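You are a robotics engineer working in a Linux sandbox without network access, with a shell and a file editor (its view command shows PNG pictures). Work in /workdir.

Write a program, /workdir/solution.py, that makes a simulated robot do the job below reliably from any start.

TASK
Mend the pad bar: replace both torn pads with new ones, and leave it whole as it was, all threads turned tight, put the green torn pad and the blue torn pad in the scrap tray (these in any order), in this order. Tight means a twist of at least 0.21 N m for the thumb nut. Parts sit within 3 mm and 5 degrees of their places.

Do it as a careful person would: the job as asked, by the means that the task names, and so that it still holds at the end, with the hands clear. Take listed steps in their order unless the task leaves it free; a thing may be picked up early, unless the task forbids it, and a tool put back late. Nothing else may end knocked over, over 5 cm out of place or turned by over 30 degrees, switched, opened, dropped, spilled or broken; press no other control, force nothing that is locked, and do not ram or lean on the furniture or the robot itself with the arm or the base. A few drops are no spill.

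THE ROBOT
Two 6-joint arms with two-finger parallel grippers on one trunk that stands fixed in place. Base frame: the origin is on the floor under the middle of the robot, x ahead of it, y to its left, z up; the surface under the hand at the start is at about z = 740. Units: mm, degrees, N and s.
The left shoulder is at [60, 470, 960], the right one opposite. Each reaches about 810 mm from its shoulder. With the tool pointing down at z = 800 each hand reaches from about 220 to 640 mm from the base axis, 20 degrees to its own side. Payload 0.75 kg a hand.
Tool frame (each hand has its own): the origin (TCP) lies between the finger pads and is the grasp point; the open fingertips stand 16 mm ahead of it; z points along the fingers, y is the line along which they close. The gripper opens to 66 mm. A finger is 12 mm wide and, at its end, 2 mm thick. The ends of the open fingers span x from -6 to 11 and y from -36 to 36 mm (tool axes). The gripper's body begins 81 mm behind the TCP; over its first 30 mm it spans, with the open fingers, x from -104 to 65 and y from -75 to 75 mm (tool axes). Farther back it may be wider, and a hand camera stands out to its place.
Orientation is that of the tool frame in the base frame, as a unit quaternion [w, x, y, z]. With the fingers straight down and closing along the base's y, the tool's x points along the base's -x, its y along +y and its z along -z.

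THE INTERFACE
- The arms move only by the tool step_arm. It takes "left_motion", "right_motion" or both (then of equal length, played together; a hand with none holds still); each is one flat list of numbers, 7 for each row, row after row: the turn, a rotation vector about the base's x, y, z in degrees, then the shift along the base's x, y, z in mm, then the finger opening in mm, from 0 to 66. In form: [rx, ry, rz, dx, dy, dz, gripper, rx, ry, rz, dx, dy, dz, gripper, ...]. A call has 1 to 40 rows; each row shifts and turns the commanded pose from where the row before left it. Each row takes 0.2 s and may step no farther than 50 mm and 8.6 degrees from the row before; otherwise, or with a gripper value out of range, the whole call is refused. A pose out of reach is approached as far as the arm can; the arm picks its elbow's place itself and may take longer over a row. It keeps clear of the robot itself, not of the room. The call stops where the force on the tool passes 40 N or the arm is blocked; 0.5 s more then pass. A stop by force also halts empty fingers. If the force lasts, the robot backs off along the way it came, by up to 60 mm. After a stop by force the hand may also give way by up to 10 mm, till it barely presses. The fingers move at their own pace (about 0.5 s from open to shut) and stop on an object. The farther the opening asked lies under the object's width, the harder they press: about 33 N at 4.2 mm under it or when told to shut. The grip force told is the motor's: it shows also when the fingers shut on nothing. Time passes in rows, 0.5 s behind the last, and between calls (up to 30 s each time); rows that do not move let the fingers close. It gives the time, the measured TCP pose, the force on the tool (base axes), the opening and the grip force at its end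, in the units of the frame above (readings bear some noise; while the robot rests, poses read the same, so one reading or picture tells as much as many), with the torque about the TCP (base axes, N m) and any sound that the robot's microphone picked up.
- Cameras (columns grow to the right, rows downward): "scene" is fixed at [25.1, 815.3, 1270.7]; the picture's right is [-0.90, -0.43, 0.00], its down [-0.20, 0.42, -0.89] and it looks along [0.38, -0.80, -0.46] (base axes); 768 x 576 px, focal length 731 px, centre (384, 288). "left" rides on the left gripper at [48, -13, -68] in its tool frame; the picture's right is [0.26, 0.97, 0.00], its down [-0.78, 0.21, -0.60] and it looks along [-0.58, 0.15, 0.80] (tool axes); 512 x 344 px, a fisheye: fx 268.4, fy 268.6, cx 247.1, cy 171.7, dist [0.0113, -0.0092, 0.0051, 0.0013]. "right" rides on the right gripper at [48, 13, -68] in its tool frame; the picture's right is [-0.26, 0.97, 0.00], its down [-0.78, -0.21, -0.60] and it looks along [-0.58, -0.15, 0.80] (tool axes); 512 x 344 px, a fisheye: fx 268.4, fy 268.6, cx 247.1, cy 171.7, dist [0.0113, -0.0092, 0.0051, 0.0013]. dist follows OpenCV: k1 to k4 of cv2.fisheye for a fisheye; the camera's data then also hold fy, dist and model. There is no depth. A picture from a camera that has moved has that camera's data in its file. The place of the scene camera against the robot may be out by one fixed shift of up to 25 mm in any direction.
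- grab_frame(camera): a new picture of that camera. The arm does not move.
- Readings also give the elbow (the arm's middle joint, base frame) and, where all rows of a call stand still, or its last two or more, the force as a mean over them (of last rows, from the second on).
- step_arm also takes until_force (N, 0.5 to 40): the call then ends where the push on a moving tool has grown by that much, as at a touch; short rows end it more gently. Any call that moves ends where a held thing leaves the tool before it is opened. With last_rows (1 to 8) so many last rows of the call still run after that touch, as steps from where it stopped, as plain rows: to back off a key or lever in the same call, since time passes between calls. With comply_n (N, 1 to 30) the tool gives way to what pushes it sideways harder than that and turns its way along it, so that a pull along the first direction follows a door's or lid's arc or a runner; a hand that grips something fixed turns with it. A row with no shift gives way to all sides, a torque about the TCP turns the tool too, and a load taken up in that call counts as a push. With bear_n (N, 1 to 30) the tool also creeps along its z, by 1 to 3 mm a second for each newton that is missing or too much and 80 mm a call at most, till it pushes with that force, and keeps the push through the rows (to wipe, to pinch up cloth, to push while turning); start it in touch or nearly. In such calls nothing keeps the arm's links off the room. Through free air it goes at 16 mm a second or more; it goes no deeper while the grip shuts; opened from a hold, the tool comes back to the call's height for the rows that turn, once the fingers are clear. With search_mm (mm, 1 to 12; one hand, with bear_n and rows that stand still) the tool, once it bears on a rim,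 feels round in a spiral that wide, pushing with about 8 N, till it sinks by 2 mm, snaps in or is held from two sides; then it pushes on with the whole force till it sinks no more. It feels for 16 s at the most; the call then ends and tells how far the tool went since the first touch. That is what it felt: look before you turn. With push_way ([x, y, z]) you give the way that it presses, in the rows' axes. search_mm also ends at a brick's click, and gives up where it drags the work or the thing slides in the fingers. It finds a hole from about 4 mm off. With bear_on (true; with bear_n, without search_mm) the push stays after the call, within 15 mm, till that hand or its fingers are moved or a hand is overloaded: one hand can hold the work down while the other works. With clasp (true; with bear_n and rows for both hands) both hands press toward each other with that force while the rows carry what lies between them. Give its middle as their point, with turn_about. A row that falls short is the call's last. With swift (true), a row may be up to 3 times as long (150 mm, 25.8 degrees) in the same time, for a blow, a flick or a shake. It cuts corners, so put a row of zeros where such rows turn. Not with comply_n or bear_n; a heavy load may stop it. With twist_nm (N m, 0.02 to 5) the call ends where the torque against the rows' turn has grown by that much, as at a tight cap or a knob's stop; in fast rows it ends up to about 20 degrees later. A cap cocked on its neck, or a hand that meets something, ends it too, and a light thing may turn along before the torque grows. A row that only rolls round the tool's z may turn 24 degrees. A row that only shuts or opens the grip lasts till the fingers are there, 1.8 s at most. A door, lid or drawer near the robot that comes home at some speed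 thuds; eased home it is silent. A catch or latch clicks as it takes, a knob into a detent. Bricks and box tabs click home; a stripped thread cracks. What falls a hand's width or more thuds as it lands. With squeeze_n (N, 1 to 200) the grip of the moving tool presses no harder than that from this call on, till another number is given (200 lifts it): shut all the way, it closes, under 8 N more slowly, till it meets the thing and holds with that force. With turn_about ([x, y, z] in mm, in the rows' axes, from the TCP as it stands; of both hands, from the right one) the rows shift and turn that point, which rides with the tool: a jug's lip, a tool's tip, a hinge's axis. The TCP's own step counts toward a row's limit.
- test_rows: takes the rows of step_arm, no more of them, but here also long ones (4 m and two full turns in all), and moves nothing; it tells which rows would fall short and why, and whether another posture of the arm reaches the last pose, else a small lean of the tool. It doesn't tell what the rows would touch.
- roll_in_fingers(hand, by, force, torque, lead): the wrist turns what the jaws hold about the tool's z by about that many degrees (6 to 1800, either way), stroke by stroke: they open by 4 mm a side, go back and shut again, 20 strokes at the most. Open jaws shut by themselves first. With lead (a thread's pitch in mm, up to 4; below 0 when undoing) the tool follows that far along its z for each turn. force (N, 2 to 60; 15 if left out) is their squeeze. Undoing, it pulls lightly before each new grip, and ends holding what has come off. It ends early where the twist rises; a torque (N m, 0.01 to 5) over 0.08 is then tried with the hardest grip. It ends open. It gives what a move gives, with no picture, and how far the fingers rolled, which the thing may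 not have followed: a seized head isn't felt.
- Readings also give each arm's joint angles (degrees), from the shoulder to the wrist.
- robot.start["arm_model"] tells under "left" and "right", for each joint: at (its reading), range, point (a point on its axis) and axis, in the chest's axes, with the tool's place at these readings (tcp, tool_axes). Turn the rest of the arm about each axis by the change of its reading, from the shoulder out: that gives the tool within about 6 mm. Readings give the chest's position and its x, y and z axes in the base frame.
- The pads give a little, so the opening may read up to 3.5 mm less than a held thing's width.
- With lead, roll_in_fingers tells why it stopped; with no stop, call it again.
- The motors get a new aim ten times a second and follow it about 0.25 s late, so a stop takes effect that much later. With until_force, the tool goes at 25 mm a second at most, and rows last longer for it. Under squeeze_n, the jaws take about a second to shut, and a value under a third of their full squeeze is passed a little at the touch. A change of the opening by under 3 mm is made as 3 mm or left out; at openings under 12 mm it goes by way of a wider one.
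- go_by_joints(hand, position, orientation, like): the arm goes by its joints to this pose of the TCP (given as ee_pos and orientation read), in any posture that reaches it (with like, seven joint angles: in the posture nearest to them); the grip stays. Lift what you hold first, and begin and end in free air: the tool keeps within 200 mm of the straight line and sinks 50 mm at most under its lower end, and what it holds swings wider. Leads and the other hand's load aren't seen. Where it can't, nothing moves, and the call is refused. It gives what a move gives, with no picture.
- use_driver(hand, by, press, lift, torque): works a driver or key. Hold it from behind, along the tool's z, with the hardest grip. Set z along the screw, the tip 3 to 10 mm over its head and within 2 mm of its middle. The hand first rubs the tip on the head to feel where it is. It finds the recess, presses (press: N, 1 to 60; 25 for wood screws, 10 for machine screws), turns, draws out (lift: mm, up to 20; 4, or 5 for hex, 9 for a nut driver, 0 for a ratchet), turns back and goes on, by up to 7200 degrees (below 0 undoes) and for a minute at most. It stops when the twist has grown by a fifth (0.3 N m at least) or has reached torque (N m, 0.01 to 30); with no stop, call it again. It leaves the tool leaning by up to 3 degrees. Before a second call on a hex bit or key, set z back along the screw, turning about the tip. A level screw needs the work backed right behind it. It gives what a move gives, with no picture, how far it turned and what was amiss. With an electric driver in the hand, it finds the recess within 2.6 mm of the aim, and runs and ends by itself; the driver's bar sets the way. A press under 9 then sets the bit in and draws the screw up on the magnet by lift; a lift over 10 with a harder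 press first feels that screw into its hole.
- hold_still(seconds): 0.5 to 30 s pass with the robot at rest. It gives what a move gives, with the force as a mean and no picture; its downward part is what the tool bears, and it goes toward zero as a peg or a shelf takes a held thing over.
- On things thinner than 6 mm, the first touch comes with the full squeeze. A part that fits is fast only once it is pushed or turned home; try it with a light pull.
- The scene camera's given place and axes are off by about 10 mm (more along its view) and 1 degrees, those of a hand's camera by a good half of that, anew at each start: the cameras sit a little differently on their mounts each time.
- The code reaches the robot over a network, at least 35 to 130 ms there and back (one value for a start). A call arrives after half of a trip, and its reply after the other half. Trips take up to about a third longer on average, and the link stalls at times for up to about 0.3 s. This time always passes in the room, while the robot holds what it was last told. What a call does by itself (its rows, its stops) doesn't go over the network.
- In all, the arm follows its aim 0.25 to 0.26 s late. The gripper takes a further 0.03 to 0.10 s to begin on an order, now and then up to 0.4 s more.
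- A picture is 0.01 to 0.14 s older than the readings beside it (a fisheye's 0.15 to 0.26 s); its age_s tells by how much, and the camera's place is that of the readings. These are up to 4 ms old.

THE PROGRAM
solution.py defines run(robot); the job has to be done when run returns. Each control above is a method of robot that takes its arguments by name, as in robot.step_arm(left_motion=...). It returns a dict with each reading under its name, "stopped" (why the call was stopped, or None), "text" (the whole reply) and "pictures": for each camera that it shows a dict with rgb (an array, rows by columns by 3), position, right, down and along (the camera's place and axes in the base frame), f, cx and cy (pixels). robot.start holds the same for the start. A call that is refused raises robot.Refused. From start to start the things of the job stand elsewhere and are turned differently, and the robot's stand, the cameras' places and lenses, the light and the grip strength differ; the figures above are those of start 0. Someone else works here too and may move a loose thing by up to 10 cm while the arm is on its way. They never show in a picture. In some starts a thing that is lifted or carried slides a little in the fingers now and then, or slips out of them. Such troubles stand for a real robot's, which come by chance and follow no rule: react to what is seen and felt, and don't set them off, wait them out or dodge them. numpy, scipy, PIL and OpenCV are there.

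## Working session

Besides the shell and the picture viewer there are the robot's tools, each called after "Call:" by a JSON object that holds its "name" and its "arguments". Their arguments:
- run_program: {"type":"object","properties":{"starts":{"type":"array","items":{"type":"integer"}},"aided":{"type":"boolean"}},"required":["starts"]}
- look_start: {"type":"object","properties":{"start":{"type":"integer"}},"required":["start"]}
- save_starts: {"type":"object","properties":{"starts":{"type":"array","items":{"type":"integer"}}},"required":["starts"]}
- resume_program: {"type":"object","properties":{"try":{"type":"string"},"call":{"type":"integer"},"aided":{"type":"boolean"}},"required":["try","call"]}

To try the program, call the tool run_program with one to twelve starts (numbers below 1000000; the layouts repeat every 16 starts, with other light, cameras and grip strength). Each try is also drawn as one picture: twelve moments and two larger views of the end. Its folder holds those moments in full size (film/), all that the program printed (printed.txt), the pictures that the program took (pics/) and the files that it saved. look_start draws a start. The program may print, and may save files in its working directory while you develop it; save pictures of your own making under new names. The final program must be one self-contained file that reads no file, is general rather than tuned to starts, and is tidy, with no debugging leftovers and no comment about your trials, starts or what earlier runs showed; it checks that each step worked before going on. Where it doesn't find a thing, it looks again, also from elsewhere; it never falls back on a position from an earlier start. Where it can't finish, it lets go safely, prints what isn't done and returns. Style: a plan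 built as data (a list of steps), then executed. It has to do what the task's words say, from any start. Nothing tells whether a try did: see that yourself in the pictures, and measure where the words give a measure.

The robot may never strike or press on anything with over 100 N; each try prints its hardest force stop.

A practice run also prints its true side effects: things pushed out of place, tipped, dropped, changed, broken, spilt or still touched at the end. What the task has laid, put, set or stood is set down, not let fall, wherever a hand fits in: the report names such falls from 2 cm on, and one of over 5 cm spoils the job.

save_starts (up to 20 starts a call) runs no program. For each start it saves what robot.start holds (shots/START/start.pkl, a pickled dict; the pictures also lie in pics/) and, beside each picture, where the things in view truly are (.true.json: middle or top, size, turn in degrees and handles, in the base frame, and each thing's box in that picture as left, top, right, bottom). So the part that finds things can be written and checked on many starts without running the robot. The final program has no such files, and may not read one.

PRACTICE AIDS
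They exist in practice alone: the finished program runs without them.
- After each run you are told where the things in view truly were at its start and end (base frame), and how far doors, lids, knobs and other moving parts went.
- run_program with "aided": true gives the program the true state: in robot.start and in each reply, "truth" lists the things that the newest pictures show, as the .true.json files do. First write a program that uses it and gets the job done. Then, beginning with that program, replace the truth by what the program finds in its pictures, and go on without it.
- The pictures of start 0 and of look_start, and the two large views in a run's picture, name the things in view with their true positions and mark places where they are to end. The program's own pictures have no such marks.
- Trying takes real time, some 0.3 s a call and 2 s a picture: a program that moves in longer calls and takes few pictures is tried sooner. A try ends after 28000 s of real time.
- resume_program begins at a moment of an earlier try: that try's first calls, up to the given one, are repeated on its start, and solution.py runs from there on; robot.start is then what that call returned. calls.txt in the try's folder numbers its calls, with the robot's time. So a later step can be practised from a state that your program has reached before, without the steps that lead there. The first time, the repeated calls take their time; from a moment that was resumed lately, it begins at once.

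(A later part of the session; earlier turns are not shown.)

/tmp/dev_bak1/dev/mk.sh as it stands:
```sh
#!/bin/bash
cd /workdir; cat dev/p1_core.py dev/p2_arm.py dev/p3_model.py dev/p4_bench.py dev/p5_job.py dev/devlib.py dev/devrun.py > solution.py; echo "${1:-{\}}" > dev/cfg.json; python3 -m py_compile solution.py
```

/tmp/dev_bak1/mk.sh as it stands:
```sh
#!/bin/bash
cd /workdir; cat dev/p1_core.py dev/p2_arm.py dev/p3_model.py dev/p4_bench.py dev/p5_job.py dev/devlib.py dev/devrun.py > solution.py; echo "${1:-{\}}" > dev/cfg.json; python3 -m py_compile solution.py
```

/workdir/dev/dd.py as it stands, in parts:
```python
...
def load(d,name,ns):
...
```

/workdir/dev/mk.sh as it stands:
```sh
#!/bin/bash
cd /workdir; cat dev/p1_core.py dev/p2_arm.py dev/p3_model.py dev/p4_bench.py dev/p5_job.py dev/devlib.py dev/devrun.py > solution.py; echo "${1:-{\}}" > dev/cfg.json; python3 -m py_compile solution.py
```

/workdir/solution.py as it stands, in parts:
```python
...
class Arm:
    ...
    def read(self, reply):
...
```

Call:
{"name": "run_program", "arguments": {"starts": [208,209,210,211,212,213,214,215,216,217,218,221]}}

```text
start 208: the program ran to its end; ended at 1418 s after 1030 calls; force stops 0; side effects: none; picture: runs/061_start208/film.png
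truly, at the start (base frame, mm): silicone pad middle [280.0, 40.0, 763.0], turned 159.0 degrees; silicone pad middle [435.0, 232.0, 783.0], turned -90.0 degrees; silicone pad middle [435.0, 168.0, 783.0], turned -90.0 degrees; silicone pad middle [365.0, -190.0, 763.0], turned 163.0 degrees; clamp plate middle [435.0, 200.0, 776.0], turned -90.0 degrees; steel spacer middle [435.0, 342.0, 792.0], turned -90.0 degrees; steel spacer middle [435.0, 58.0, 792.0], turned -90.0 degrees; thumb nut middle [435.0, 342.0, 813.0], turned -90.0 degrees; thumb nut middle [435.0, 58.0, 813.0], turned -90.0 degrees; torn pad middle [435.0, 296.0, 783.0], turned -90.0 degrees; torn pad middle [435.0, 104.0, 783.0], turned -90.0 degrees; scrap tray top [510.0, -125.0, 744.0], turned -90.0 degrees; scrap tray middle [510.0, -125.0, 755.0], turned -90.0 degrees; pad bar leaflet middle [668.0, 259.0, 873.0], turned -86.0 degrees
truly, at the end (base frame, mm): silicone pad middle [435.0, 296.0, 783.0], turned 90.0 degrees; silicone pad middle [435.0, 232.0, 783.0], turned -90.0 degrees; silicone pad middle [435.0, 168.0, 783.0], turned -90.0 degrees; silicone pad middle [435.0, 104.0, 783.0], turned 180.0 degrees; clamp plate middle [435.0, 200.0, 776.0], turned -90.0 degrees; steel spacer middle [435.0, 343.0, 792.0], turned -151.0 degrees; steel spacer middle [434.0, 58.0, 792.0], turned -119.0 degrees; thumb nut middle [435.0, 342.0, 813.0], turned 144.0 degrees; thumb nut middle [435.0, 58.0, 813.0], turned -132.0 degrees; torn pad middle [489.0, -156.0, 767.0], turned 180.0 degrees; torn pad middle [499.0, -89.0, 767.0], turned -105.0 degrees; scrap tray top [510.0, -125.0, 744.0], turned -90.0 degrees; scrap tray middle [510.0, -125.0, 755.0], turned -90.0 degrees; pad bar leaflet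 middle [668.0, 259.0, 873.0], turned -86.0 degrees
screw left nut: the left arm stopped: the held thing left the tool
The pad bar is mended and the torn pads are in the scrap tray.

start 209: the program ran to its end; ended at 1342 s after 985 calls; force stops 0; side effects: none; picture: runs/061_start209/film.png
truly, at the start (base frame, mm): silicone pad middle [594.0, 130.0, 763.0], turned 72.0 degrees; silicone pad middle [485.0, 232.0, 783.0], turned -90.0 degrees; silicone pad middle [485.0, 168.0, 783.0], turned -90.0 degrees; silicone pad middle [407.0, 136.0, 763.0], turned 85.0 degrees; clamp plate middle [485.0, 200.0, 776.0], turned -90.0 degrees; steel spacer middle [485.0, 342.0, 792.0], turned -90.0 degrees; steel spacer middle [485.0, 58.0, 792.0], turned -90.0 degrees; thumb nut middle [485.0, 342.0, 813.0], turned -90.0 degrees; thumb nut middle [485.0, 58.0, 813.0], turned -90.0 degrees; torn pad middle [485.0, 296.0, 783.0], turned -90.0 degrees; torn pad middle [485.0, 104.0, 783.0], turned -90.0 degrees; scrap tray middle [422.0, -204.0, 755.0], turned -149.0 degrees; pad bar leaflet middle [771.0, 298.0, 873.0], turned -93.0 degrees
truly, at the end (base frame, mm): silicone pad middle [484.0, 296.0, 783.0], turned 0.0 degrees; silicone pad middle [485.0, 232.0, 783.0], turned -90.0 degrees; silicone pad middle [485.0, 168.0, 783.0], turned -90.0 degrees; silicone pad middle [485.0, 104.0, 783.0], turned 0.0 degrees; clamp plate middle [485.0, 201.0, 776.0], turned -90.0 degrees; steel spacer middle [485.0, 342.0, 792.0], turned -121.0 degrees; steel spacer middle [485.0, 57.0, 792.0], turned 50.0 degrees; thumb nut middle [485.0, 342.0, 813.0], turned -112.0 degrees; thumb nut middle [485.0, 58.0, 813.0], turned 28.0 degrees; torn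 pad middle [466.0, -190.0, 767.0], turned -148.0 degrees; torn pad middle [420.0, -219.0, 767.0], turned -59.0 degrees; scrap tray top [423.0, -204.0, 744.0], turned -149.0 degrees; scrap tray middle [423.0, -204.0, 755.0], turned -149.0 degrees
The pad bar is mended and the torn pads are in the scrap tray.

start 210: the program ran to its end; ended at 1466 s after 986 calls; force stops 0; side effects: none; picture: runs/061_start210/film.png
truly, at the start (base frame, mm): silicone pad middle [377.0, 39.0, 763.0], turned -57.0 degrees; silicone pad middle [485.0, 82.0, 783.0], turned -90.0 degrees; silicone pad middle [485.0, 18.0, 783.0], turned -90.0 degrees; silicone pad middle [315.0, -82.0, 763.0], turned -107.0 degrees; clamp plate middle [485.0, 50.0, 776.0], turned -90.0 degrees; steel spacer middle [485.0, 192.0, 792.0], turned -90.0 degrees; steel spacer middle [485.0, -92.0, 792.0], turned -90.0 degrees; thumb nut middle [485.0, 192.0, 813.0], turned -90.0 degrees; thumb nut middle [485.0, -92.0, 813.0], turned -90.0 degrees; torn pad middle [485.0, 146.0, 783.0], turned -90.0 degrees; torn pad middle [485.0, -46.0, 783.0], turned -90.0 degrees; scrap tray top [452.0, -359.0, 744.0], turned -96.0 degrees; pad bar leaflet middle [678.0, 56.0, 873.0], turned -79.0 degrees; scrap tray middle [452.0, -359.0, 755.0], turned -96.0 degrees
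truly, at the end (base frame, mm): silicone pad middle [484.0, 146.0, 783.0], turned -90.0 degrees; silicone pad middle [485.0, 82.0, 783.0], turned -90.0 degrees; silicone pad middle [485.0, 18.0, 783.0], turned -90.0 degrees; silicone pad middle [484.0, -46.0, 783.0], turned 0.0 degrees; clamp plate middle [485.0, 51.0, 776.0], turned -90.0 degrees; steel spacer middle [485.0, 192.0, 792.0], turned -92.0 degrees; steel spacer middle [485.0, -93.0, 792.0], turned -89.0 degrees; thumb nut middle [485.0, 192.0, 813.0], turned -122.0 degrees; thumb nut middle [485.0, -92.0, 813.0], turned 88.0 degrees; torn pad middle [466.0, -325.0, 767.0], turned -140.0 degrees; torn pad middle [449.0, -391.0, 767.0], turned -50.0 degrees; scrap tray top [452.0, -359.0, 744.0], turned -96.0 degrees; scrap tray middle [452.0, -359.0, 755.0], turned -96.0 degrees
scrap torn green pad: the torn green pad is not where it was
The pad bar is mended and the torn pads are in the scrap tray.

start 211: the program ran to its end; ended at 1720 s after 1171 calls; force stops 0; side effects: none; picture: runs/061_start211/film.png
truly, at the start (base frame, mm): silicone pad middle [418.0, -76.0, 763.0], turned -32.0 degrees; silicone pad middle [485.0, 232.0, 783.0], turned -90.0 degrees; silicone pad middle [485.0, 168.0, 783.0], turned -90.0 degrees; silicone pad middle [440.0, -233.0, 763.0], turned 130.0 degrees; clamp plate middle [485.0, 200.0, 776.0], turned -90.0 degrees; steel spacer middle [485.0, 342.0, 792.0], turned -90.0 degrees; steel spacer middle [485.0, 58.0, 792.0], turned -90.0 degrees; thumb nut middle [485.0, 342.0, 813.0], turned -90.0 degrees; thumb nut middle [485.0, 58.0, 813.0], turned -90.0 degrees; torn pad middle [485.0, 296.0, 783.0], turned -90.0 degrees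; torn pad middle [485.0, 104.0, 783.0], turned -90.0 degrees; scrap tray top [560.0, -125.0, 744.0], turned -90.0 degrees; scrap tray middle [560.0, -125.0, 755.0], turned -90.0 degrees; pad bar leaflet middle [690.0, 264.0, 873.0], turned -88.0 degrees
truly, at the end (base frame, mm): silicone pad middle [485.0, 296.0, 783.0], turned 90.0 degrees; silicone pad middle [485.0, 232.0, 783.0], turned -90.0 degrees; silicone pad middle [485.0, 168.0, 783.0], turned -90.0 degrees; silicone pad middle [485.0, 104.0, 783.0], turned 90.0 degrees; clamp plate middle [484.0, 200.0, 776.0], turned -90.0 degrees; steel spacer middle [484.0, 342.0, 792.0], turned -150.0 degrees; steel spacer middle [485.0, 57.0, 792.0], turned -92.0 degrees; thumb nut middle [485.0, 342.0, 813.0], turned -113.0 degrees; thumb nut middle [485.0, 58.0, 813.0], turned -105.0 degrees; torn pad middle [538.0, -157.0, 767.0], turned -180.0 degrees; torn pad middle [562.0, -92.0, 767.0], turned -120.0 degrees; scrap tray top [560.0, -125.0, 744.0], turned -90.0 degrees; pad bar leaflet middle [690.0, 264.0, 873.0], turned -88.0 degrees
The pad bar is mended and the torn pads are in the scrap tray.

start 212: the program ran to its end; ended at 1380 s after 962 calls; force stops 0; side effects: none; picture: runs/061_start212/film.png
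truly, at the start (base frame, mm): silicone pad middle [329.0, -63.0, 763.0], turned 80.0 degrees; silicone pad middle [435.0, 82.0, 783.0], turned -90.0 degrees; silicone pad middle [435.0, 18.0, 783.0], turned -90.0 degrees; silicone pad middle [555.0, -112.0, 763.0], turned -47.0 degrees; clamp plate middle [435.0, 50.0, 776.0], turned -90.0 degrees; steel spacer middle [435.0, 192.0, 792.0], turned -90.0 degrees; steel spacer middle [435.0, -92.0, 792.0], turned -90.0 degrees; thumb nut middle [435.0, 192.0, 813.0], turned -90.0 degrees; thumb nut middle [435.0, -92.0, 813.0], turned -90.0 degrees; torn pad middle [435.0, 146.0, 783.0], turned -90.0 degrees; torn pad middle [435.0, -46.0, 783.0], turned -90.0 degrees; scrap tray top [418.0, -342.0, 744.0], turned 105.0 degrees; scrap tray middle [418.0, -342.0, 755.0], turned 105.0 degrees; pad bar leaflet middle [650.0, 185.0, 873.0], turned -73.0 degrees
truly, at the end (base frame, mm): silicone pad middle [436.0, 146.0, 783.0], turned 0.0 degrees; silicone pad middle [435.0, 82.0, 783.0], turned -90.0 degrees; silicone pad middle [435.0, 18.0, 783.0], turned -90.0 degrees; silicone pad middle [435.0, -46.0, 783.0], turned 0.0 degrees; clamp plate middle [436.0, 49.0, 776.0], turned -90.0 degrees; steel spacer middle [435.0, 192.0, 792.0], turned -92.0 degrees; steel spacer middle [434.0, -92.0, 792.0], turned -60.0 degrees; thumb nut middle [435.0, 192.0, 813.0], turned -125.0 degrees; thumb nut middle [435.0, -92.0, 813.0], turned 119.0 degrees; torn pad middle [431.0, -303.0, 767.0], turned -164.0 degrees; torn pad middle [449.0, -367.0, 767.0], turned -74.0 degrees; scrap tray top [419.0, -342.0, 744.0], turned 105.0 degrees; scrap tray middle [419.0, -342.0, 755.0], turned 105.0 degrees
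scrap torn green pad: the torn green pad is not where it was
The pad bar is mended and the torn pads are in the scrap tray.

start 213: the program ran to its end; ended at 1397 s after 975 calls; force stops 0; side effects: none; picture: runs/061_start213/film.png
truly, at the start (base frame, mm): silicone pad middle [339.0, 184.0, 763.0], turned -72.0 degrees; silicone pad middle [435.0, 132.0, 783.0], turned -90.0 degrees; silicone pad middle [435.0, 68.0, 783.0], turned -90.0 degrees; silicone pad middle [310.0, -348.0, 763.0], turned -50.0 degrees; clamp plate middle [435.0, 100.0, 776.0], turned -90.0 degrees; steel spacer middle [435.0, 242.0, 792.0], turned -90.0 degrees; steel spacer middle [435.0, -42.0, 792.0], turned -90.0 degrees; thumb nut middle [435.0, 242.0, 813.0], turned -90.0 degrees; thumb nut middle [435.0, -42.0, 813.0], turned -90.0 degrees; torn pad middle [435.0, 196.0, 783.0], turned -90.0 degrees; torn pad middle [435.0, 4.0, 783.0], turned -90.0 degrees; scrap tray top [510.0, -225.0, 744.0], turned -90.0 degrees; scrap tray middle [510.0, -225.0, 755.0], turned -90.0 degrees; pad bar leaflet middle [606.0, 173.0, 873.0], turned -92.0 degrees
truly, at the end (base frame, mm): silicone pad middle [436.0, 195.0, 783.0], turned -90.0 degrees; silicone pad middle [435.0, 132.0, 783.0], turned -90.0 degrees; silicone pad middle [435.0, 68.0, 783.0], turned -90.0 degrees; silicone pad middle [435.0, 4.0, 783.0], turned 180.0 degrees; clamp plate middle [435.0, 100.0, 776.0], turned -90.0 degrees; steel spacer middle [435.0, 242.0, 792.0], turned -151.0 degrees; steel spacer middle [434.0, -42.0, 792.0], turned -74.0 degrees; thumb nut middle [435.0, 242.0, 813.0], turned 126.0 degrees; thumb nut middle [435.0, -42.0, 813.0], turned 76.0 degrees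; torn pad middle [498.0, -257.0, 767.0], turned -150.0 degrees; torn pad middle [501.0, -184.0, 767.0], turned -15.0 degrees; scrap tray top [510.0, -225.0, 744.0], turned -90.0 degrees; scrap tray middle [510.0, -225.0, 755.0], turned -90.0 degrees; pad bar leaflet middle [606.0, 173.0, 873.0], turned -92.0 degrees
The pad bar is mended and the torn pads are in the scrap tray.

start 214: the program ran to its end; ended at 1376 s after 950 calls; force stops 0; side effects: none; picture: runs/061_start214/film.png
truly, at the start (base frame, mm): silicone pad middle [230.0, -100.0, 763.0], turned 135.0 degrees; silicone pad middle [335.0, 182.0, 783.0], turned -90.0 degrees; silicone pad middle [335.0, 118.0, 783.0], turned -90.0 degrees; silicone pad middle [439.0, 152.0, 763.0], turned -63.0 degrees; clamp plate middle [335.0, 150.0, 776.0], turned -90.0 degrees; steel spacer middle [335.0, 292.0, 792.0], turned -90.0 degrees; steel spacer middle [335.0, 8.0, 792.0], turned -90.0 degrees; thumb nut middle [335.0, 292.0, 813.0], turned -90.0 degrees; thumb nut middle [335.0, 8.0, 813.0], turned -90.0 degrees; torn pad middle [335.0, 246.0, 783.0], turned -90.0 degrees; torn pad middle [335.0, 54.0, 783.0], turned -90.0 degrees; scrap tray top [326.0, -260.0, 744.0], turned -157.0 degrees; scrap tray middle [326.0, -260.0, 755.0], turned -157.0 degrees; pad bar leaflet middle [597.0, 158.0, 873.0], turned -88.0 degrees
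truly, at the end (base frame, mm): silicone pad middle [335.0, 246.0, 783.0], turned 0.0 degrees; silicone pad middle [335.0, 182.0, 783.0], turned -90.0 degrees; silicone pad middle [335.0, 118.0, 783.0], turned -90.0 degrees; silicone pad middle [335.0, 54.0, 783.0], turned 0.0 degrees; clamp plate middle [335.0, 150.0, 776.0], turned -90.0 degrees; steel spacer middle [336.0, 292.0, 792.0], turned -151.0 degrees; steel spacer middle [334.0, 8.0, 792.0], turned -74.0 degrees; thumb nut middle [335.0, 292.0, 813.0], turned 118.0 degrees; thumb nut middle [335.0, 8.0, 813.0], turned -58.0 degrees; torn pad middle [362.0, -232.0, 767.0], turned 39.0 degrees; torn pad middle [318.0, -262.0, 767.0], turned -141.0 degrees; scrap tray top [327.0, -260.0, 744.0], turned -157.0 degrees; scrap tray middle [327.0, -260.0, 755.0], turned -157.0 degrees; pad bar leaflet middle [597.0, 158.0, 873.0], turned -88.0 degrees
The pad bar is mended and the torn pads are in the scrap tray.

start 215: the program ran to its end; ended at 1525 s after 1024 calls; force stops 1, the hardest at 40 N; side effects: none; picture: runs/061_start215/film.png
truly, at the start (base frame, mm): silicone pad middle [329.0, -267.0, 763.0], turned 145.0 degrees; silicone pad middle [385.0, 182.0, 783.0], turned -90.0 degrees; silicone pad middle [385.0, 118.0, 783.0], turned -90.0 degrees; silicone pad middle [303.0, 79.0, 763.0], turned -158.0 degrees; clamp plate middle [385.0, 150.0, 776.0], turned -90.0 degrees; steel spacer middle [385.0, 292.0, 792.0], turned -90.0 degrees; steel spacer middle [385.0, 8.0, 792.0], turned -90.0 degrees; thumb nut middle [385.0, 292.0, 813.0], turned -90.0 degrees; thumb nut middle [385.0, 8.0, 813.0], turned -90.0 degrees; torn pad middle [385.0, 246.0, 783.0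], turned -90.0 degrees; torn pad middle [385.0, 54.0, 783.0], turned -90.0 degrees; scrap tray top [460.0, -175.0, 744.0], turned -90.0 degrees; scrap tray middle [460.0, -175.0, 755.0], turned -90.0 degrees; pad bar leaflet middle [595.0, 259.0, 873.0], turned -87.0 degrees
truly, at the end (base frame, mm): silicone pad middle [385.0, 245.0, 783.0], turned 90.0 degrees; silicone pad middle [385.0, 182.0, 783.0], turned -90.0 degrees; silicone pad middle [385.0, 118.0, 783.0], turned -90.0 degrees; silicone pad middle [385.0, 53.0, 783.0], turned 90.0 degrees; clamp plate middle [384.0, 150.0, 776.0], turned -90.0 degrees; steel spacer middle [385.0, 292.0, 792.0], turned -92.0 degrees; steel spacer middle [384.0, 7.0, 792.0], turned 57.0 degrees; thumb nut middle [385.0, 292.0, 813.0], turned -81.0 degrees; thumb nut middle [385.0, 8.0, 813.0], turned -177.0 degrees; torn pad middle [472.0, -206.0, 767.0], turned -150.0 degrees; torn pad middle [451.0, -130.0, 767.0], turned -105.0 degrees; scrap tray top [460.0, -175.0, 744.0], turned -90.0 degrees; scrap tray middle [460.0, -175.0, 755.0], turned -90.0 degrees; pad bar leaflet middle [595.0, 259.0, 873.0], turned -87.0 degrees
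remove plate: the left arm stopped: the force on the tool passed its limit at 40 N (the readings are from after the stop)
fit new blue pad: the new blue pad is not where it was
The pad bar is mended and the torn pads are in the scrap tray.

start 216: the program ran to its end; ended at 1763 s after 1155 calls; force stops 0; side effects: none; picture: runs/061_start216/film.png
truly, at the start (base frame, mm): silicone pad middle [401.0, 183.0, 763.0], turned 43.0 degrees; silicone pad middle [535.0, 232.0, 783.0], turned -90.0 degrees; silicone pad middle [535.0, 168.0, 783.0], turned -90.0 degrees; silicone pad middle [476.0, -139.0, 763.0], turned 162.0 degrees; clamp plate middle [535.0, 200.0, 776.0], turned -90.0 degrees; steel spacer middle [535.0, 342.0, 792.0], turned -90.0 degrees; steel spacer middle [535.0, 58.0, 792.0], turned -90.0 degrees; thumb nut middle [535.0, 342.0, 813.0], turned -90.0 degrees; thumb nut middle [535.0, 58.0, 813.0], turned -90.0 degrees; torn pad middle [535.0, 296.0, 783.0], turned -90.0 degrees; torn pad middle [535.0, 104.0, 783.0], turned -90.0 degrees; scrap tray top [610.0, -125.0, 744.0], turned -90.0 degrees; scrap tray middle [610.0, -125.0, 755.0], turned -90.0 degrees
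truly, at the end (base frame, mm): silicone pad middle [535.0, 295.0, 783.0], turned 0.0 degrees; silicone pad middle [535.0, 232.0, 783.0], turned -90.0 degrees; silicone pad middle [535.0, 168.0, 783.0], turned -90.0 degrees; silicone pad middle [536.0, 104.0, 783.0], turned 180.0 degrees; clamp plate middle [535.0, 199.0, 776.0], turned -90.0 degrees; steel spacer middle [535.0, 342.0, 792.0], turned -150.0 degrees; steel spacer middle [535.0, 57.0, 792.0], turned -91.0 degrees; thumb nut middle [535.0, 342.0, 813.0], turned 2.0 degrees; thumb nut middle [535.0, 58.0, 813.0], turned -106.0 degrees; torn pad middle [591.0, -156.0, 767.0], turned -180.0 degrees; torn pad middle [611.0, -91.0, 767.0], turned -120.0 degrees; scrap tray top [611.0, -125.0, 744.0], turned -90.0 degrees
The pad bar is mended and the torn pads are in the scrap tray.

start 217: the program ran to its end; ended at 1758 s after 1291 calls; force stops 0; side effects: none; picture: runs/061_start217/film.png
truly, at the start (base frame, mm): silicone pad middle [284.0, -153.0, 763.0], turned -48.0 degrees; silicone pad middle [385.0, 82.0, 783.0], turned -90.0 degrees; silicone pad middle [385.0, 18.0, 783.0], turned -90.0 degrees; silicone pad middle [512.0, -85.0, 763.0], turned -109.0 degrees; clamp plate middle [385.0, 50.0, 776.0], turned -90.0 degrees; steel spacer middle [385.0, 192.0, 792.0], turned -90.0 degrees; steel spacer middle [385.0, -92.0, 792.0], turned -90.0 degrees; thumb nut middle [385.0, 192.0, 813.0], turned -90.0 degrees; thumb nut middle [385.0, -92.0, 813.0], turned -90.0 degrees; torn pad middle [385.0, 146.0, 783.0], turned -90.0 degrees; torn pad middle [385.0, -46.0, 783.0], turned -90.0 degrees; scrap tray top [460.0, -275.0, 744.0], turned -90.0 degrees;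 pad bar leaflet middle [663.0, 50.0, 873.0], turned -91.0 degrees; scrap tray middle [460.0, -275.0, 755.0], turned -90.0 degrees
truly, at the end (base frame, mm): silicone pad middle [385.0, 146.0, 783.0], turned -90.0 degrees; silicone pad middle [386.0, 81.0, 783.0], turned -90.0 degrees; silicone pad middle [385.0, 18.0, 783.0], turned -90.0 degrees; silicone pad middle [385.0, -46.0, 783.0], turned 0.0 degrees; clamp plate middle [385.0, 49.0, 776.0], turned -90.0 degrees; steel spacer middle [385.0, 192.0, 792.0], turned -91.0 degrees; steel spacer middle [384.0, -92.0, 792.0], turned 141.0 degrees; thumb nut middle [385.0, 192.0, 813.0], turned -82.0 degrees; thumb nut middle [385.0, -92.0, 813.0], turned -162.0 degrees; torn pad middle [451.0, -240.0, 767.0], turned -149.0 degrees; torn pad middle [472.0, -306.0, 767.0], turned -59.0 degrees; scrap tray top [462.0, -274.0, 744.0], turned -90.0 degrees; scrap tray middle [462.0, -274.0, 755.0], turned -90.0 degrees
fit plate: the plate does not go in
fit plate: the bar is not to be seen
The pad bar is mended and the torn pads are in the scrap tray.

start 218: the program ran to its end; ended at 1914 s after 1260 calls; force stops 0; side effects: none; picture: runs/061_start218/film.png
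truly, at the start (base frame, mm): silicone pad middle [448.0, -95.0, 763.0], turned 129.0 degrees; silicone pad middle [535.0, 182.0, 783.0], turned -90.0 degrees; silicone pad middle [535.0, 118.0, 783.0], turned -90.0 degrees; silicone pad middle [470.0, -235.0, 763.0], turned -51.0 degrees; clamp plate middle [535.0, 150.0, 776.0], turned -90.0 degrees; steel spacer middle [535.0, 292.0, 792.0], turned -90.0 degrees; steel spacer middle [535.0, 8.0, 792.0], turned -90.0 degrees; thumb nut middle [535.0, 292.0, 813.0], turned -90.0 degrees; thumb nut middle [535.0, 8.0, 813.0], turned -90.0 degrees; torn pad middle [535.0, 246.0, 783.0], turned -90.0 degrees; torn pad middle [535.0, 54.0, 783.0], turned -90.0 degrees; scrap tray top [610.0, -175.0, 744.0], turned -90.0 degrees
truly, at the end (base frame, mm): silicone pad middle [536.0, 246.0, 783.0], turned 90.0 degrees; silicone pad middle [535.0, 182.0, 783.0], turned -90.0 degrees; silicone pad middle [535.0, 118.0, 783.0], turned -90.0 degrees; silicone pad middle [535.0, 54.0, 783.0], turned 0.0 degrees; clamp plate middle [534.0, 151.0, 776.0], turned -90.0 degrees; steel spacer middle [535.0, 291.0, 792.0], turned -121.0 degrees; steel spacer middle [535.0, 8.0, 792.0], turned -89.0 degrees; thumb nut middle [535.0, 292.0, 813.0], turned -111.0 degrees; thumb nut middle [535.0, 8.0, 813.0], turned 135.0 degrees; torn pad middle [589.0, -207.0, 767.0], turned -180.0 degrees; torn pad middle [612.0, -143.0, 767.0], turned -30.0 degrees
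The pad bar is mended and the torn pads are in the scrap tray.

start 221: the program ran to its end; ended at 1844 s after 1196 calls; force stops 0; side effects: none; picture: runs/061_start221/film.png
truly, at the start (base frame, mm): silicone pad middle [591.0, -150.0, 763.0], turned 9.0 degrees; silicone pad middle [485.0, 132.0, 783.0], turned -90.0 degrees; silicone pad middle [485.0, 68.0, 783.0], turned -90.0 degrees; silicone pad middle [367.0, 29.0, 763.0], turned 52.0 degrees; clamp plate middle [485.0, 100.0, 776.0], turned -90.0 degrees; steel spacer middle [485.0, 242.0, 792.0], turned -90.0 degrees; steel spacer middle [485.0, -42.0, 792.0], turned -90.0 degrees; thumb nut middle [485.0, 242.0, 813.0], turned -90.0 degrees; thumb nut middle [485.0, -42.0, 813.0], turned -90.0 degrees; torn pad middle [485.0, 196.0, 783.0], turned -90.0 degrees; torn pad middle [485.0, 4.0, 783.0], turned -90.0 degrees; scrap tray top [445.0, -329.0, 744.0], turned 136.0 degrees; scrap tray middle [445.0, -329.0, 755.0], turned 136.0 degrees; pad bar leaflet middle [769.0, 3.0, 873.0], turned -88.0 degrees
truly, at the end (base frame, mm): silicone pad middle [486.0, 195.0, 783.0], turned 0.0 degrees; silicone pad middle [485.0, 132.0, 783.0], turned -90.0 degrees; silicone pad middle [485.0, 68.0, 783.0], turned -90.0 degrees; silicone pad middle [486.0, 4.0, 783.0], turned 90.0 degrees; clamp plate middle [485.0, 100.0, 776.0], turned -90.0 degrees; steel spacer middle [485.0, 241.0, 792.0], turned -121.0 degrees; steel spacer middle [484.0, -42.0, 792.0], turned -30.0 degrees; thumb nut middle [485.0, 242.0, 813.0], turned -58.0 degrees; thumb nut middle [485.0, -42.0, 813.0], turned -75.0 degrees; torn pad middle [476.0, -345.0, 767.0], turned -163.0 degrees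; torn pad middle [430.0, -299.0, 767.0], turned -119.0 degrees; scrap tray middle [447.0, -329.0, 755.0], turned 136.0 degrees
fit right spacer: the right spacer is not where it was
The pad bar is mended and the torn pads are in the scrap tray.
```

```bash
cd /workdir; cat dev/pm.py; for s in 208 215 217; do echo == $s; grep -n -v -E 's (step_arm|go_by_joints|grab_frame)$' runs/061_start$s/calls.txt | head; done; ls runs/061_start217 runs/061_start217/film; ls runs/061_start217/pics | grep png | tr '\n' ' ' | sed 's/.png//g; s/_left/L/g; s/_right/R/g'
```

```text
import sys,glob,cv2,numpy as np
# pm.py run from to [cols scale] -> /tmp/g.png   (pictures of an unaided run)
run,a,b=sys.argv[1],int(sys.argv[2]),int(sys.argv[3]); n=int(sys.argv[4]) if len(sys.argv)>4 else 4; k=float(sys.argv[5]) if len(sys.argv)>5 else .75
fs=sorted((int(f.split('/')[-1].split('_')[0]),f) for f in glob.glob(f'/workdir/runs/{run}/pics/*.png') if 'scene' not in f); ims=[]
for c,f in fs:
    if a<=c<=b:
        im=cv2.resize(cv2.imread(f),None,fx=k,fy=k,interpolation=cv2.INTER_AREA if k<1 else cv2.INTER_CUBIC); cv2.putText(im,f.split('/')[-1][:-4],(3,14),0,.5,(0,255,255),1); ims.append(im)
while len(ims)%n: ims.append(ims[0]*0)
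cv2.imwrite(sys.argv[6] if len(sys.argv)>6 else '/tmp/g.png',np.vstack([np.hstack(ims[i:i+n]) for i in range(0,len(ims),n)]))
== 208
== 215
== 217
runs/061_start217:
calls.txt
film
film.png
pics
printed.txt
solution.py

runs/061_start217/film:
00_0s.png
01_50s.png
02_98s.png
03_171s.png
04_278s.png
05_429s.png
06_592s.png
07_771s.png
08_953s.png
09_1186s.png
10_1458s.png
11_1758s.png
000L 000R 000_scene 012L 015L 019L 022L 026L 029L 033L 036L 040L 044L 048L 052L 061R 064R 068R 071R 075R 078R 082R 085R 089R 093R 097R 1000L 1003L 1007L 1012L 1015L 101R 108L 1169L 1175R 1256R 1263L 1285L 1288L 1296L 1299L 1307L 1312R 1322R 1325R 1332R 1335R 1345R 1348R 1355R 152L 155L 159L 166L 170L 178L 182L 189L 195R 235R 239R 242R 249R 253R 262R 265R 273R 278L 287L 290L 293L 296L 304L 307L 315L 318L 326L 331R 340R 343R 350R 353R 362R 365R 372R 378R 381R 389R 392R 399R 405L 414L 417L 421L 427L 430L 433L 441L 444L 451L 455L 459L 462L 465L 469L 472L 478L 481L 485L 491L 494L 499L 502L 509L 512L 519L 522L 529L 532L 539L 542L 545L 553L 556L 560L 565L 568L 571L 578L 581L 590L 593L 600L 603L 610L 613L 621L 624L 628L 631L 635L 638L 644L 647L 654L 657L 661L 668L 671L 676L 679L 686L 689L 696L 700L 703L 710L 714L 717L 720L 728L 731L 734L 738L 741L 744L 747L 750L 753L 758R 763L 773L 776L 782L 785L 790L 793L 801L 804L 808L 811L 816L 822R 830R 833R 840R 843R 848R 851R 860R 863R 871R 876R 879R 987R 992L 
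```

View /workdir/runs/061_start217/film.png

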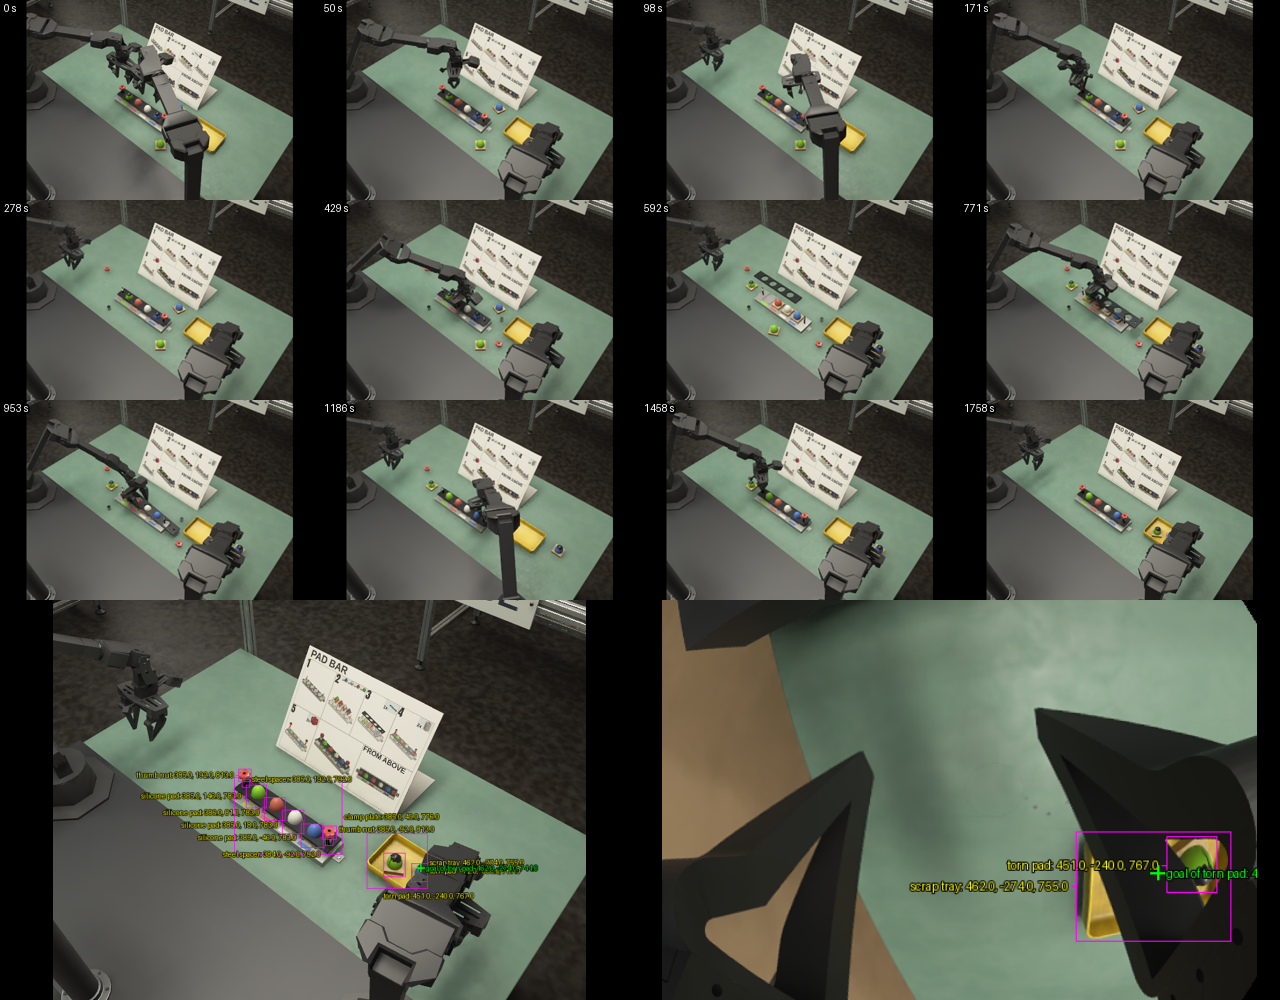

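```bash
cd /workdir; python3 - <<'E'
import cv2,numpy as np
ims=[]
for n in (465,472,481,491,499,509,545,603,624,631,710,717,720,728,738,744):
    im=cv2.resize(cv2.imread(f'runs/061_start217/pics/{n}_left.png'),None,fx=.75,fy=.75,interpolation=cv2.INTER_AREA); cv2.putText(im,str(n),(3,14),0,.5,(0,255,255),1); ims.append(im)
cv2.imwrite('/tmp/g.png',np.vstack([np.hstack(ims[i:i+4]) for i in range(0,16,4)]))
E
for n in 465 472 481 491 499 509 545 603 624 631 710 717 720 728 738 744; do python3 -c "
import json;d=json.load(open('runs/061_start217/pics/${n}_left.json'));print($n,d['position'],d['along'])"; done
```

```text
465 [375.9, 107.4, 906.0] [0.1318, -0.6266, -0.7682]
472 [375.7, 103.4, 907.2] [0.1345, -0.5975, -0.7905]
481 [378.7, 102.2, 874.4] [0.1387, -0.5746, -0.8067]
491 [376.2, 113.1, 883.7] [0.1412, -0.7014, -0.6986]
499 [377.9, 110.5, 884.5] [0.1435, -0.6847, -0.7145]
509 [374.7, 109.7, 885.4] [0.1294, -0.665, -0.7356]
545 [375.3, 105.7, 908.2] [0.1349, -0.5838, -0.8006]
603 [379.3, 100.4, 911.9] [0.1301, -0.5495, -0.8253]
624 [379.0, 95.0, 913.8] [0.1289, -0.5098, -0.8506]
631 [378.9, 93.6, 914.1] [0.1298, -0.4896, -0.8623]
710 [369.5, 137.2, 831.1] [0.128, -0.9784, -0.1622]
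717 [368.1, 138.8, 876.9] [0.0981, -0.9793, -0.1772]
720 [475.5, 260.8, 842.1] [0.1141, -0.9681, -0.2231]
728 [544.9, 295.6, 995.4] [-0.1919, -0.5483, -0.8139]
738 [537.3, 205.8, 916.6] [-0.2197, -0.5292, -0.8195]
744 [434.4, 40.2, 913.6] [0.2923, 0.5477, -0.7839]
```

View /tmp/g.png

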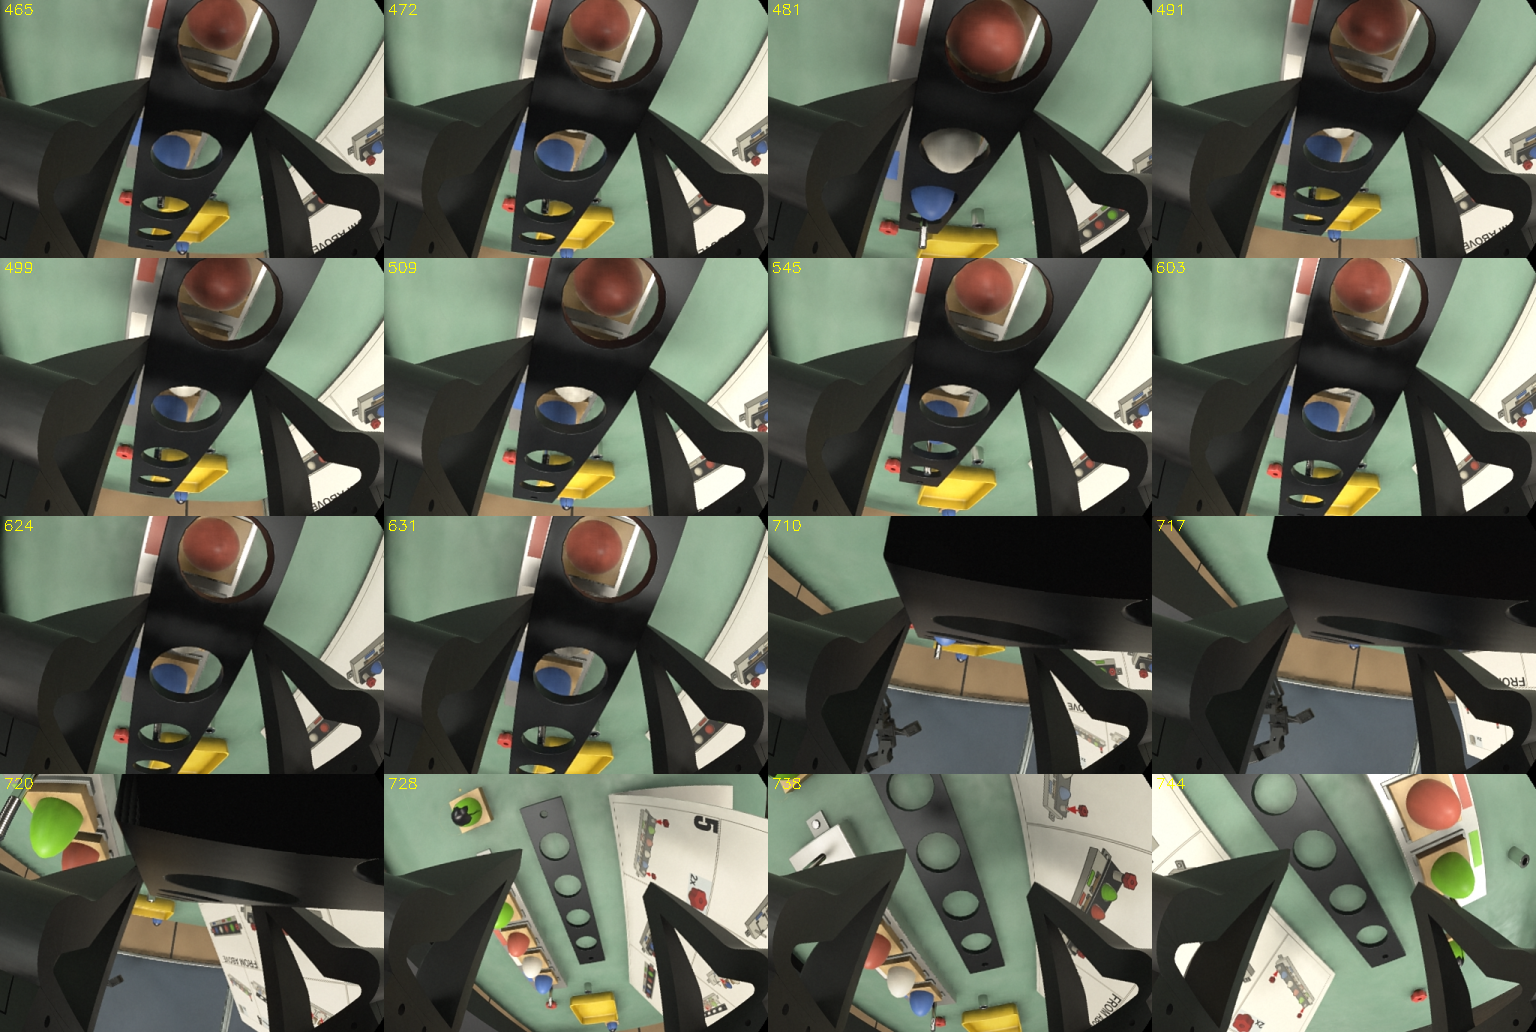

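```bash
cd /workdir; dev/mk.sh '{"last":11}'
```

```text
(no output)
```

Call:
{"name": "run_program", "arguments": {"starts": [217,215], "aided": true}}

```text
start 217: the program ran to its end; ended at 662 s after 414 calls; force stops 0; side effects: none; picture: runs/062_start217/film.png
truly, at the start (base frame, mm): silicone pad middle [284.0, -153.0, 763.0], turned -48.0 degrees; silicone pad middle [385.0, 82.0, 783.0], turned -90.0 degrees; silicone pad middle [385.0, 18.0, 783.0], turned -90.0 degrees; silicone pad middle [512.0, -85.0, 763.0], turned -109.0 degrees; clamp plate middle [385.0, 50.0, 776.0], turned -90.0 degrees; steel spacer middle [385.0, 192.0, 792.0], turned -90.0 degrees; steel spacer middle [385.0, -92.0, 792.0], turned -90.0 degrees; thumb nut middle [385.0, 192.0, 813.0], turned -90.0 degrees; thumb nut middle [385.0, -92.0, 813.0], turned -90.0 degrees; torn pad middle [385.0, 146.0, 783.0], turned -90.0 degrees; torn pad middle [385.0, -46.0, 783.0], turned -90.0 degrees; scrap tray top [460.0, -275.0, 744.0], turned -90.0 degrees; pad bar leaflet middle [663.0, 50.0, 873.0], turned -91.0 degrees; scrap tray middle [460.0, -275.0, 755.0], turned -90.0 degrees
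truly, at the end (base frame, mm): silicone pad middle [385.0, 146.0, 783.0], turned -90.0 degrees; silicone pad middle [385.0, 82.0, 783.0], turned -90.0 degrees; silicone pad middle [385.0, 18.0, 783.0], turned -90.0 degrees; silicone pad middle [386.0, -46.0, 783.0], turned 0.0 degrees; clamp plate middle [385.0, 49.0, 776.0], turned -90.0 degrees; steel spacer middle [278.0, 187.0, 752.0], turned -91.0 degrees; steel spacer middle [462.0, -140.0, 752.0], turned -104.0 degrees; thumb nut middle [487.0, 416.0, 749.0], turned 110.0 degrees; thumb nut middle [345.0, -215.0, 749.0], turned 79.0 degrees; torn pad middle [398.0, 293.0, 763.0], turned -90.0 degrees; torn pad middle [497.0, -441.0, 763.0], turned -90.0 degrees; scrap tray top [460.0, -275.0, 744.0], turned -90.0 degrees; pad bar leaflet middle [663.0, 50.0, 873.0], turned -91.0 degrees; scrap tray middle [460.0, -275.0, 755.0], turned -90.0 degrees
steps 11 real 429 s cpu 37 MB 300

start 215: the program ran to its end; ended at 754 s after 461 calls; force stops 0; side effects: none; picture: runs/062_start215/film.png
truly, at the start (base frame, mm): silicone pad middle [329.0, -267.0, 763.0], turned 145.0 degrees; silicone pad middle [385.0, 182.0, 783.0], turned -90.0 degrees; silicone pad middle [385.0, 118.0, 783.0], turned -90.0 degrees; silicone pad middle [303.0, 79.0, 763.0], turned -158.0 degrees; clamp plate middle [385.0, 150.0, 776.0], turned -90.0 degrees; steel spacer middle [385.0, 292.0, 792.0], turned -90.0 degrees; steel spacer middle [385.0, 8.0, 792.0], turned -90.0 degrees; thumb nut middle [385.0, 292.0, 813.0], turned -90.0 degrees; thumb nut middle [385.0, 8.0, 813.0], turned -90.0 degrees; torn pad middle [385.0, 246.0, 783.0], turned -90.0 degrees; torn pad middle [385.0, 54.0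, 783.0], turned -90.0 degrees; scrap tray top [460.0, -175.0, 744.0], turned -90.0 degrees; scrap tray middle [460.0, -175.0, 755.0], turned -90.0 degrees; pad bar leaflet middle [595.0, 259.0, 873.0], turned -87.0 degrees
truly, at the end (base frame, mm): silicone pad middle [386.0, 246.0, 783.0], turned 90.0 degrees; silicone pad middle [385.0, 182.0, 783.0], turned -90.0 degrees; silicone pad middle [385.0, 118.0, 783.0], turned -90.0 degrees; silicone pad middle [386.0, 53.0, 783.0], turned 90.0 degrees; clamp plate middle [385.0, 150.0, 776.0], turned -90.0 degrees; steel spacer middle [421.0, 410.0, 752.0], turned -105.0 degrees; steel spacer middle [438.0, 500.0, 752.0], turned -120.0 degrees; thumb nut middle [480.0, 558.0, 749.0], turned 106.0 degrees; thumb nut middle [555.0, 606.0, 749.0], turned 35.0 degrees; torn pad middle [420.0, 622.0, 763.0], turned -60.0 degrees; torn pad middle [376.0, 530.0, 763.0], turned -120.0 degrees; scrap tray top [460.0, -175.0, 744.0], turned -90.0 degrees; pad bar leaflet middle [595.0, 259.0, 873.0], turned -87.0 degrees; scrap tray middle [460.0, -175.0, 755.0], turned -90.0 degrees
steps 11 real 506 s cpu 56 MB 306
```

```bash
cd /workdir; cp dev/bak/final_061.py solution.py; sed -n '/===== 10/,$p' runs/062_start217/log.txt | cut -c1-170; python3 - <<'E'
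import glob,re,numpy as np
from collections import Counter
c=[]
for f in sorted(glob.glob('runs/0[456]*/log.txt')):
    t=open(f).read()
    if '===== 11' in t or '062' in f:
        seg=t.split('===== 10')[-1].split('===== 11')[0]
        if 'SLIP' not in seg and '===== 10' in t: c.append((sum(float(re.findall(r'\[([^\]]*)\]',l)[1].split()[2])>20 for l in seg.split('\n') if 'insert plate' in l),f.split('/')[1]))
print(Counter(x[0] for x in c)); print([x for x in c if x[0]>1])
E
```

```text
 386   628 ===== 10 fit plate
 389   632     localise left 89 0.91 [0.69 0.56 0.41 0.03 0.14 0.07]
 389   632     find plate 0.61 353 0.98 [ 0.88  1.35  1.23  0.2  -0.16 -0.93]
 392   637 take plate left [ 0.71 -0.35  0.86  0.1   0.06  0.2 ]
 397   641     refit plate 0.00 409 0.93 [-0.01 -0.09  1.11 -0.27 -0.35  0.09]
 397   641 hold plate [-0.09  0.   -1.11 -0.35 -0.27 -0.09]
 397   641     localise left 45 0.96 [ 0.47  0.24  0.57  0.2   0.32 -0.09]
 400   645     refit plate 0.00 417 0.96 [-0.01 -0.08  1.08 -0.27 -0.34  0.09]
 400   645 hold plate [-0.09  0.01 -1.08 -0.34 -0.26 -0.1 ]
 400   645     localise left 240 0.91 [ 0.78 -0.41 -0.52 -0.29  0.1   0.06]
 406   653     refit plate 0.00 395 0.91 [-0.01  0.04  1.13 -0.38 -0.2   0.09]
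 406   653 hold plate [ 0.02 -0.   -1.13 -0.2  -0.38 -0.09]
 406   653     flex bar 0.00 210 0.82 [ 0.22 -1.35 -0.59 -0.23  0.46 -0.2 ]
 406   653 insert plate [ 0.21  0.37 47.44] [ 0.19 -1.08 37.05] [ 0.02  0.43 37.71  0.12 -0.13  0.05]
 409   657     refit plate 0.00 324 0.89 [-0.04  0.34  1.3  -0.11  0.15  0.14]
 409   657 hold plate [ 0.34 -0.07 -1.3   0.15 -0.11 -0.13]
 409   657     flex bar 0.00 229 0.89 [ 0.08 -0.36  0.53  0.07 -0.32 -0.02]
 409   657 insert plate [ 0.21  0.37 47.44] [ 0.06 -0.1   1.15] [-0.26  0.76  0.85  0.4   1.07 -0.02]
 414   662     localise left 223 0.95 [-0.32 -0.48  0.11  0.09 -0.05 -0.1 ]
 414   662     refit plate 0.00 288 0.89 [-0.44 -0.43  0.58  0.3   0.36  0.  ]
 414   662 seat plate [-0.47 -0.4   0.58] 0.47
Counter({1: 63, 2: 5, 3: 1, 7: 1, 60: 1, 4: 1})
[(3, '040_start48'), (7, '044_start65'), (2, '044_start68'), (2, '044_start71'), (60, '044_start72'), (2, '050_start126'), (2, '053_start34'), (4, '060_start163'), (2, '060_start170')]
```

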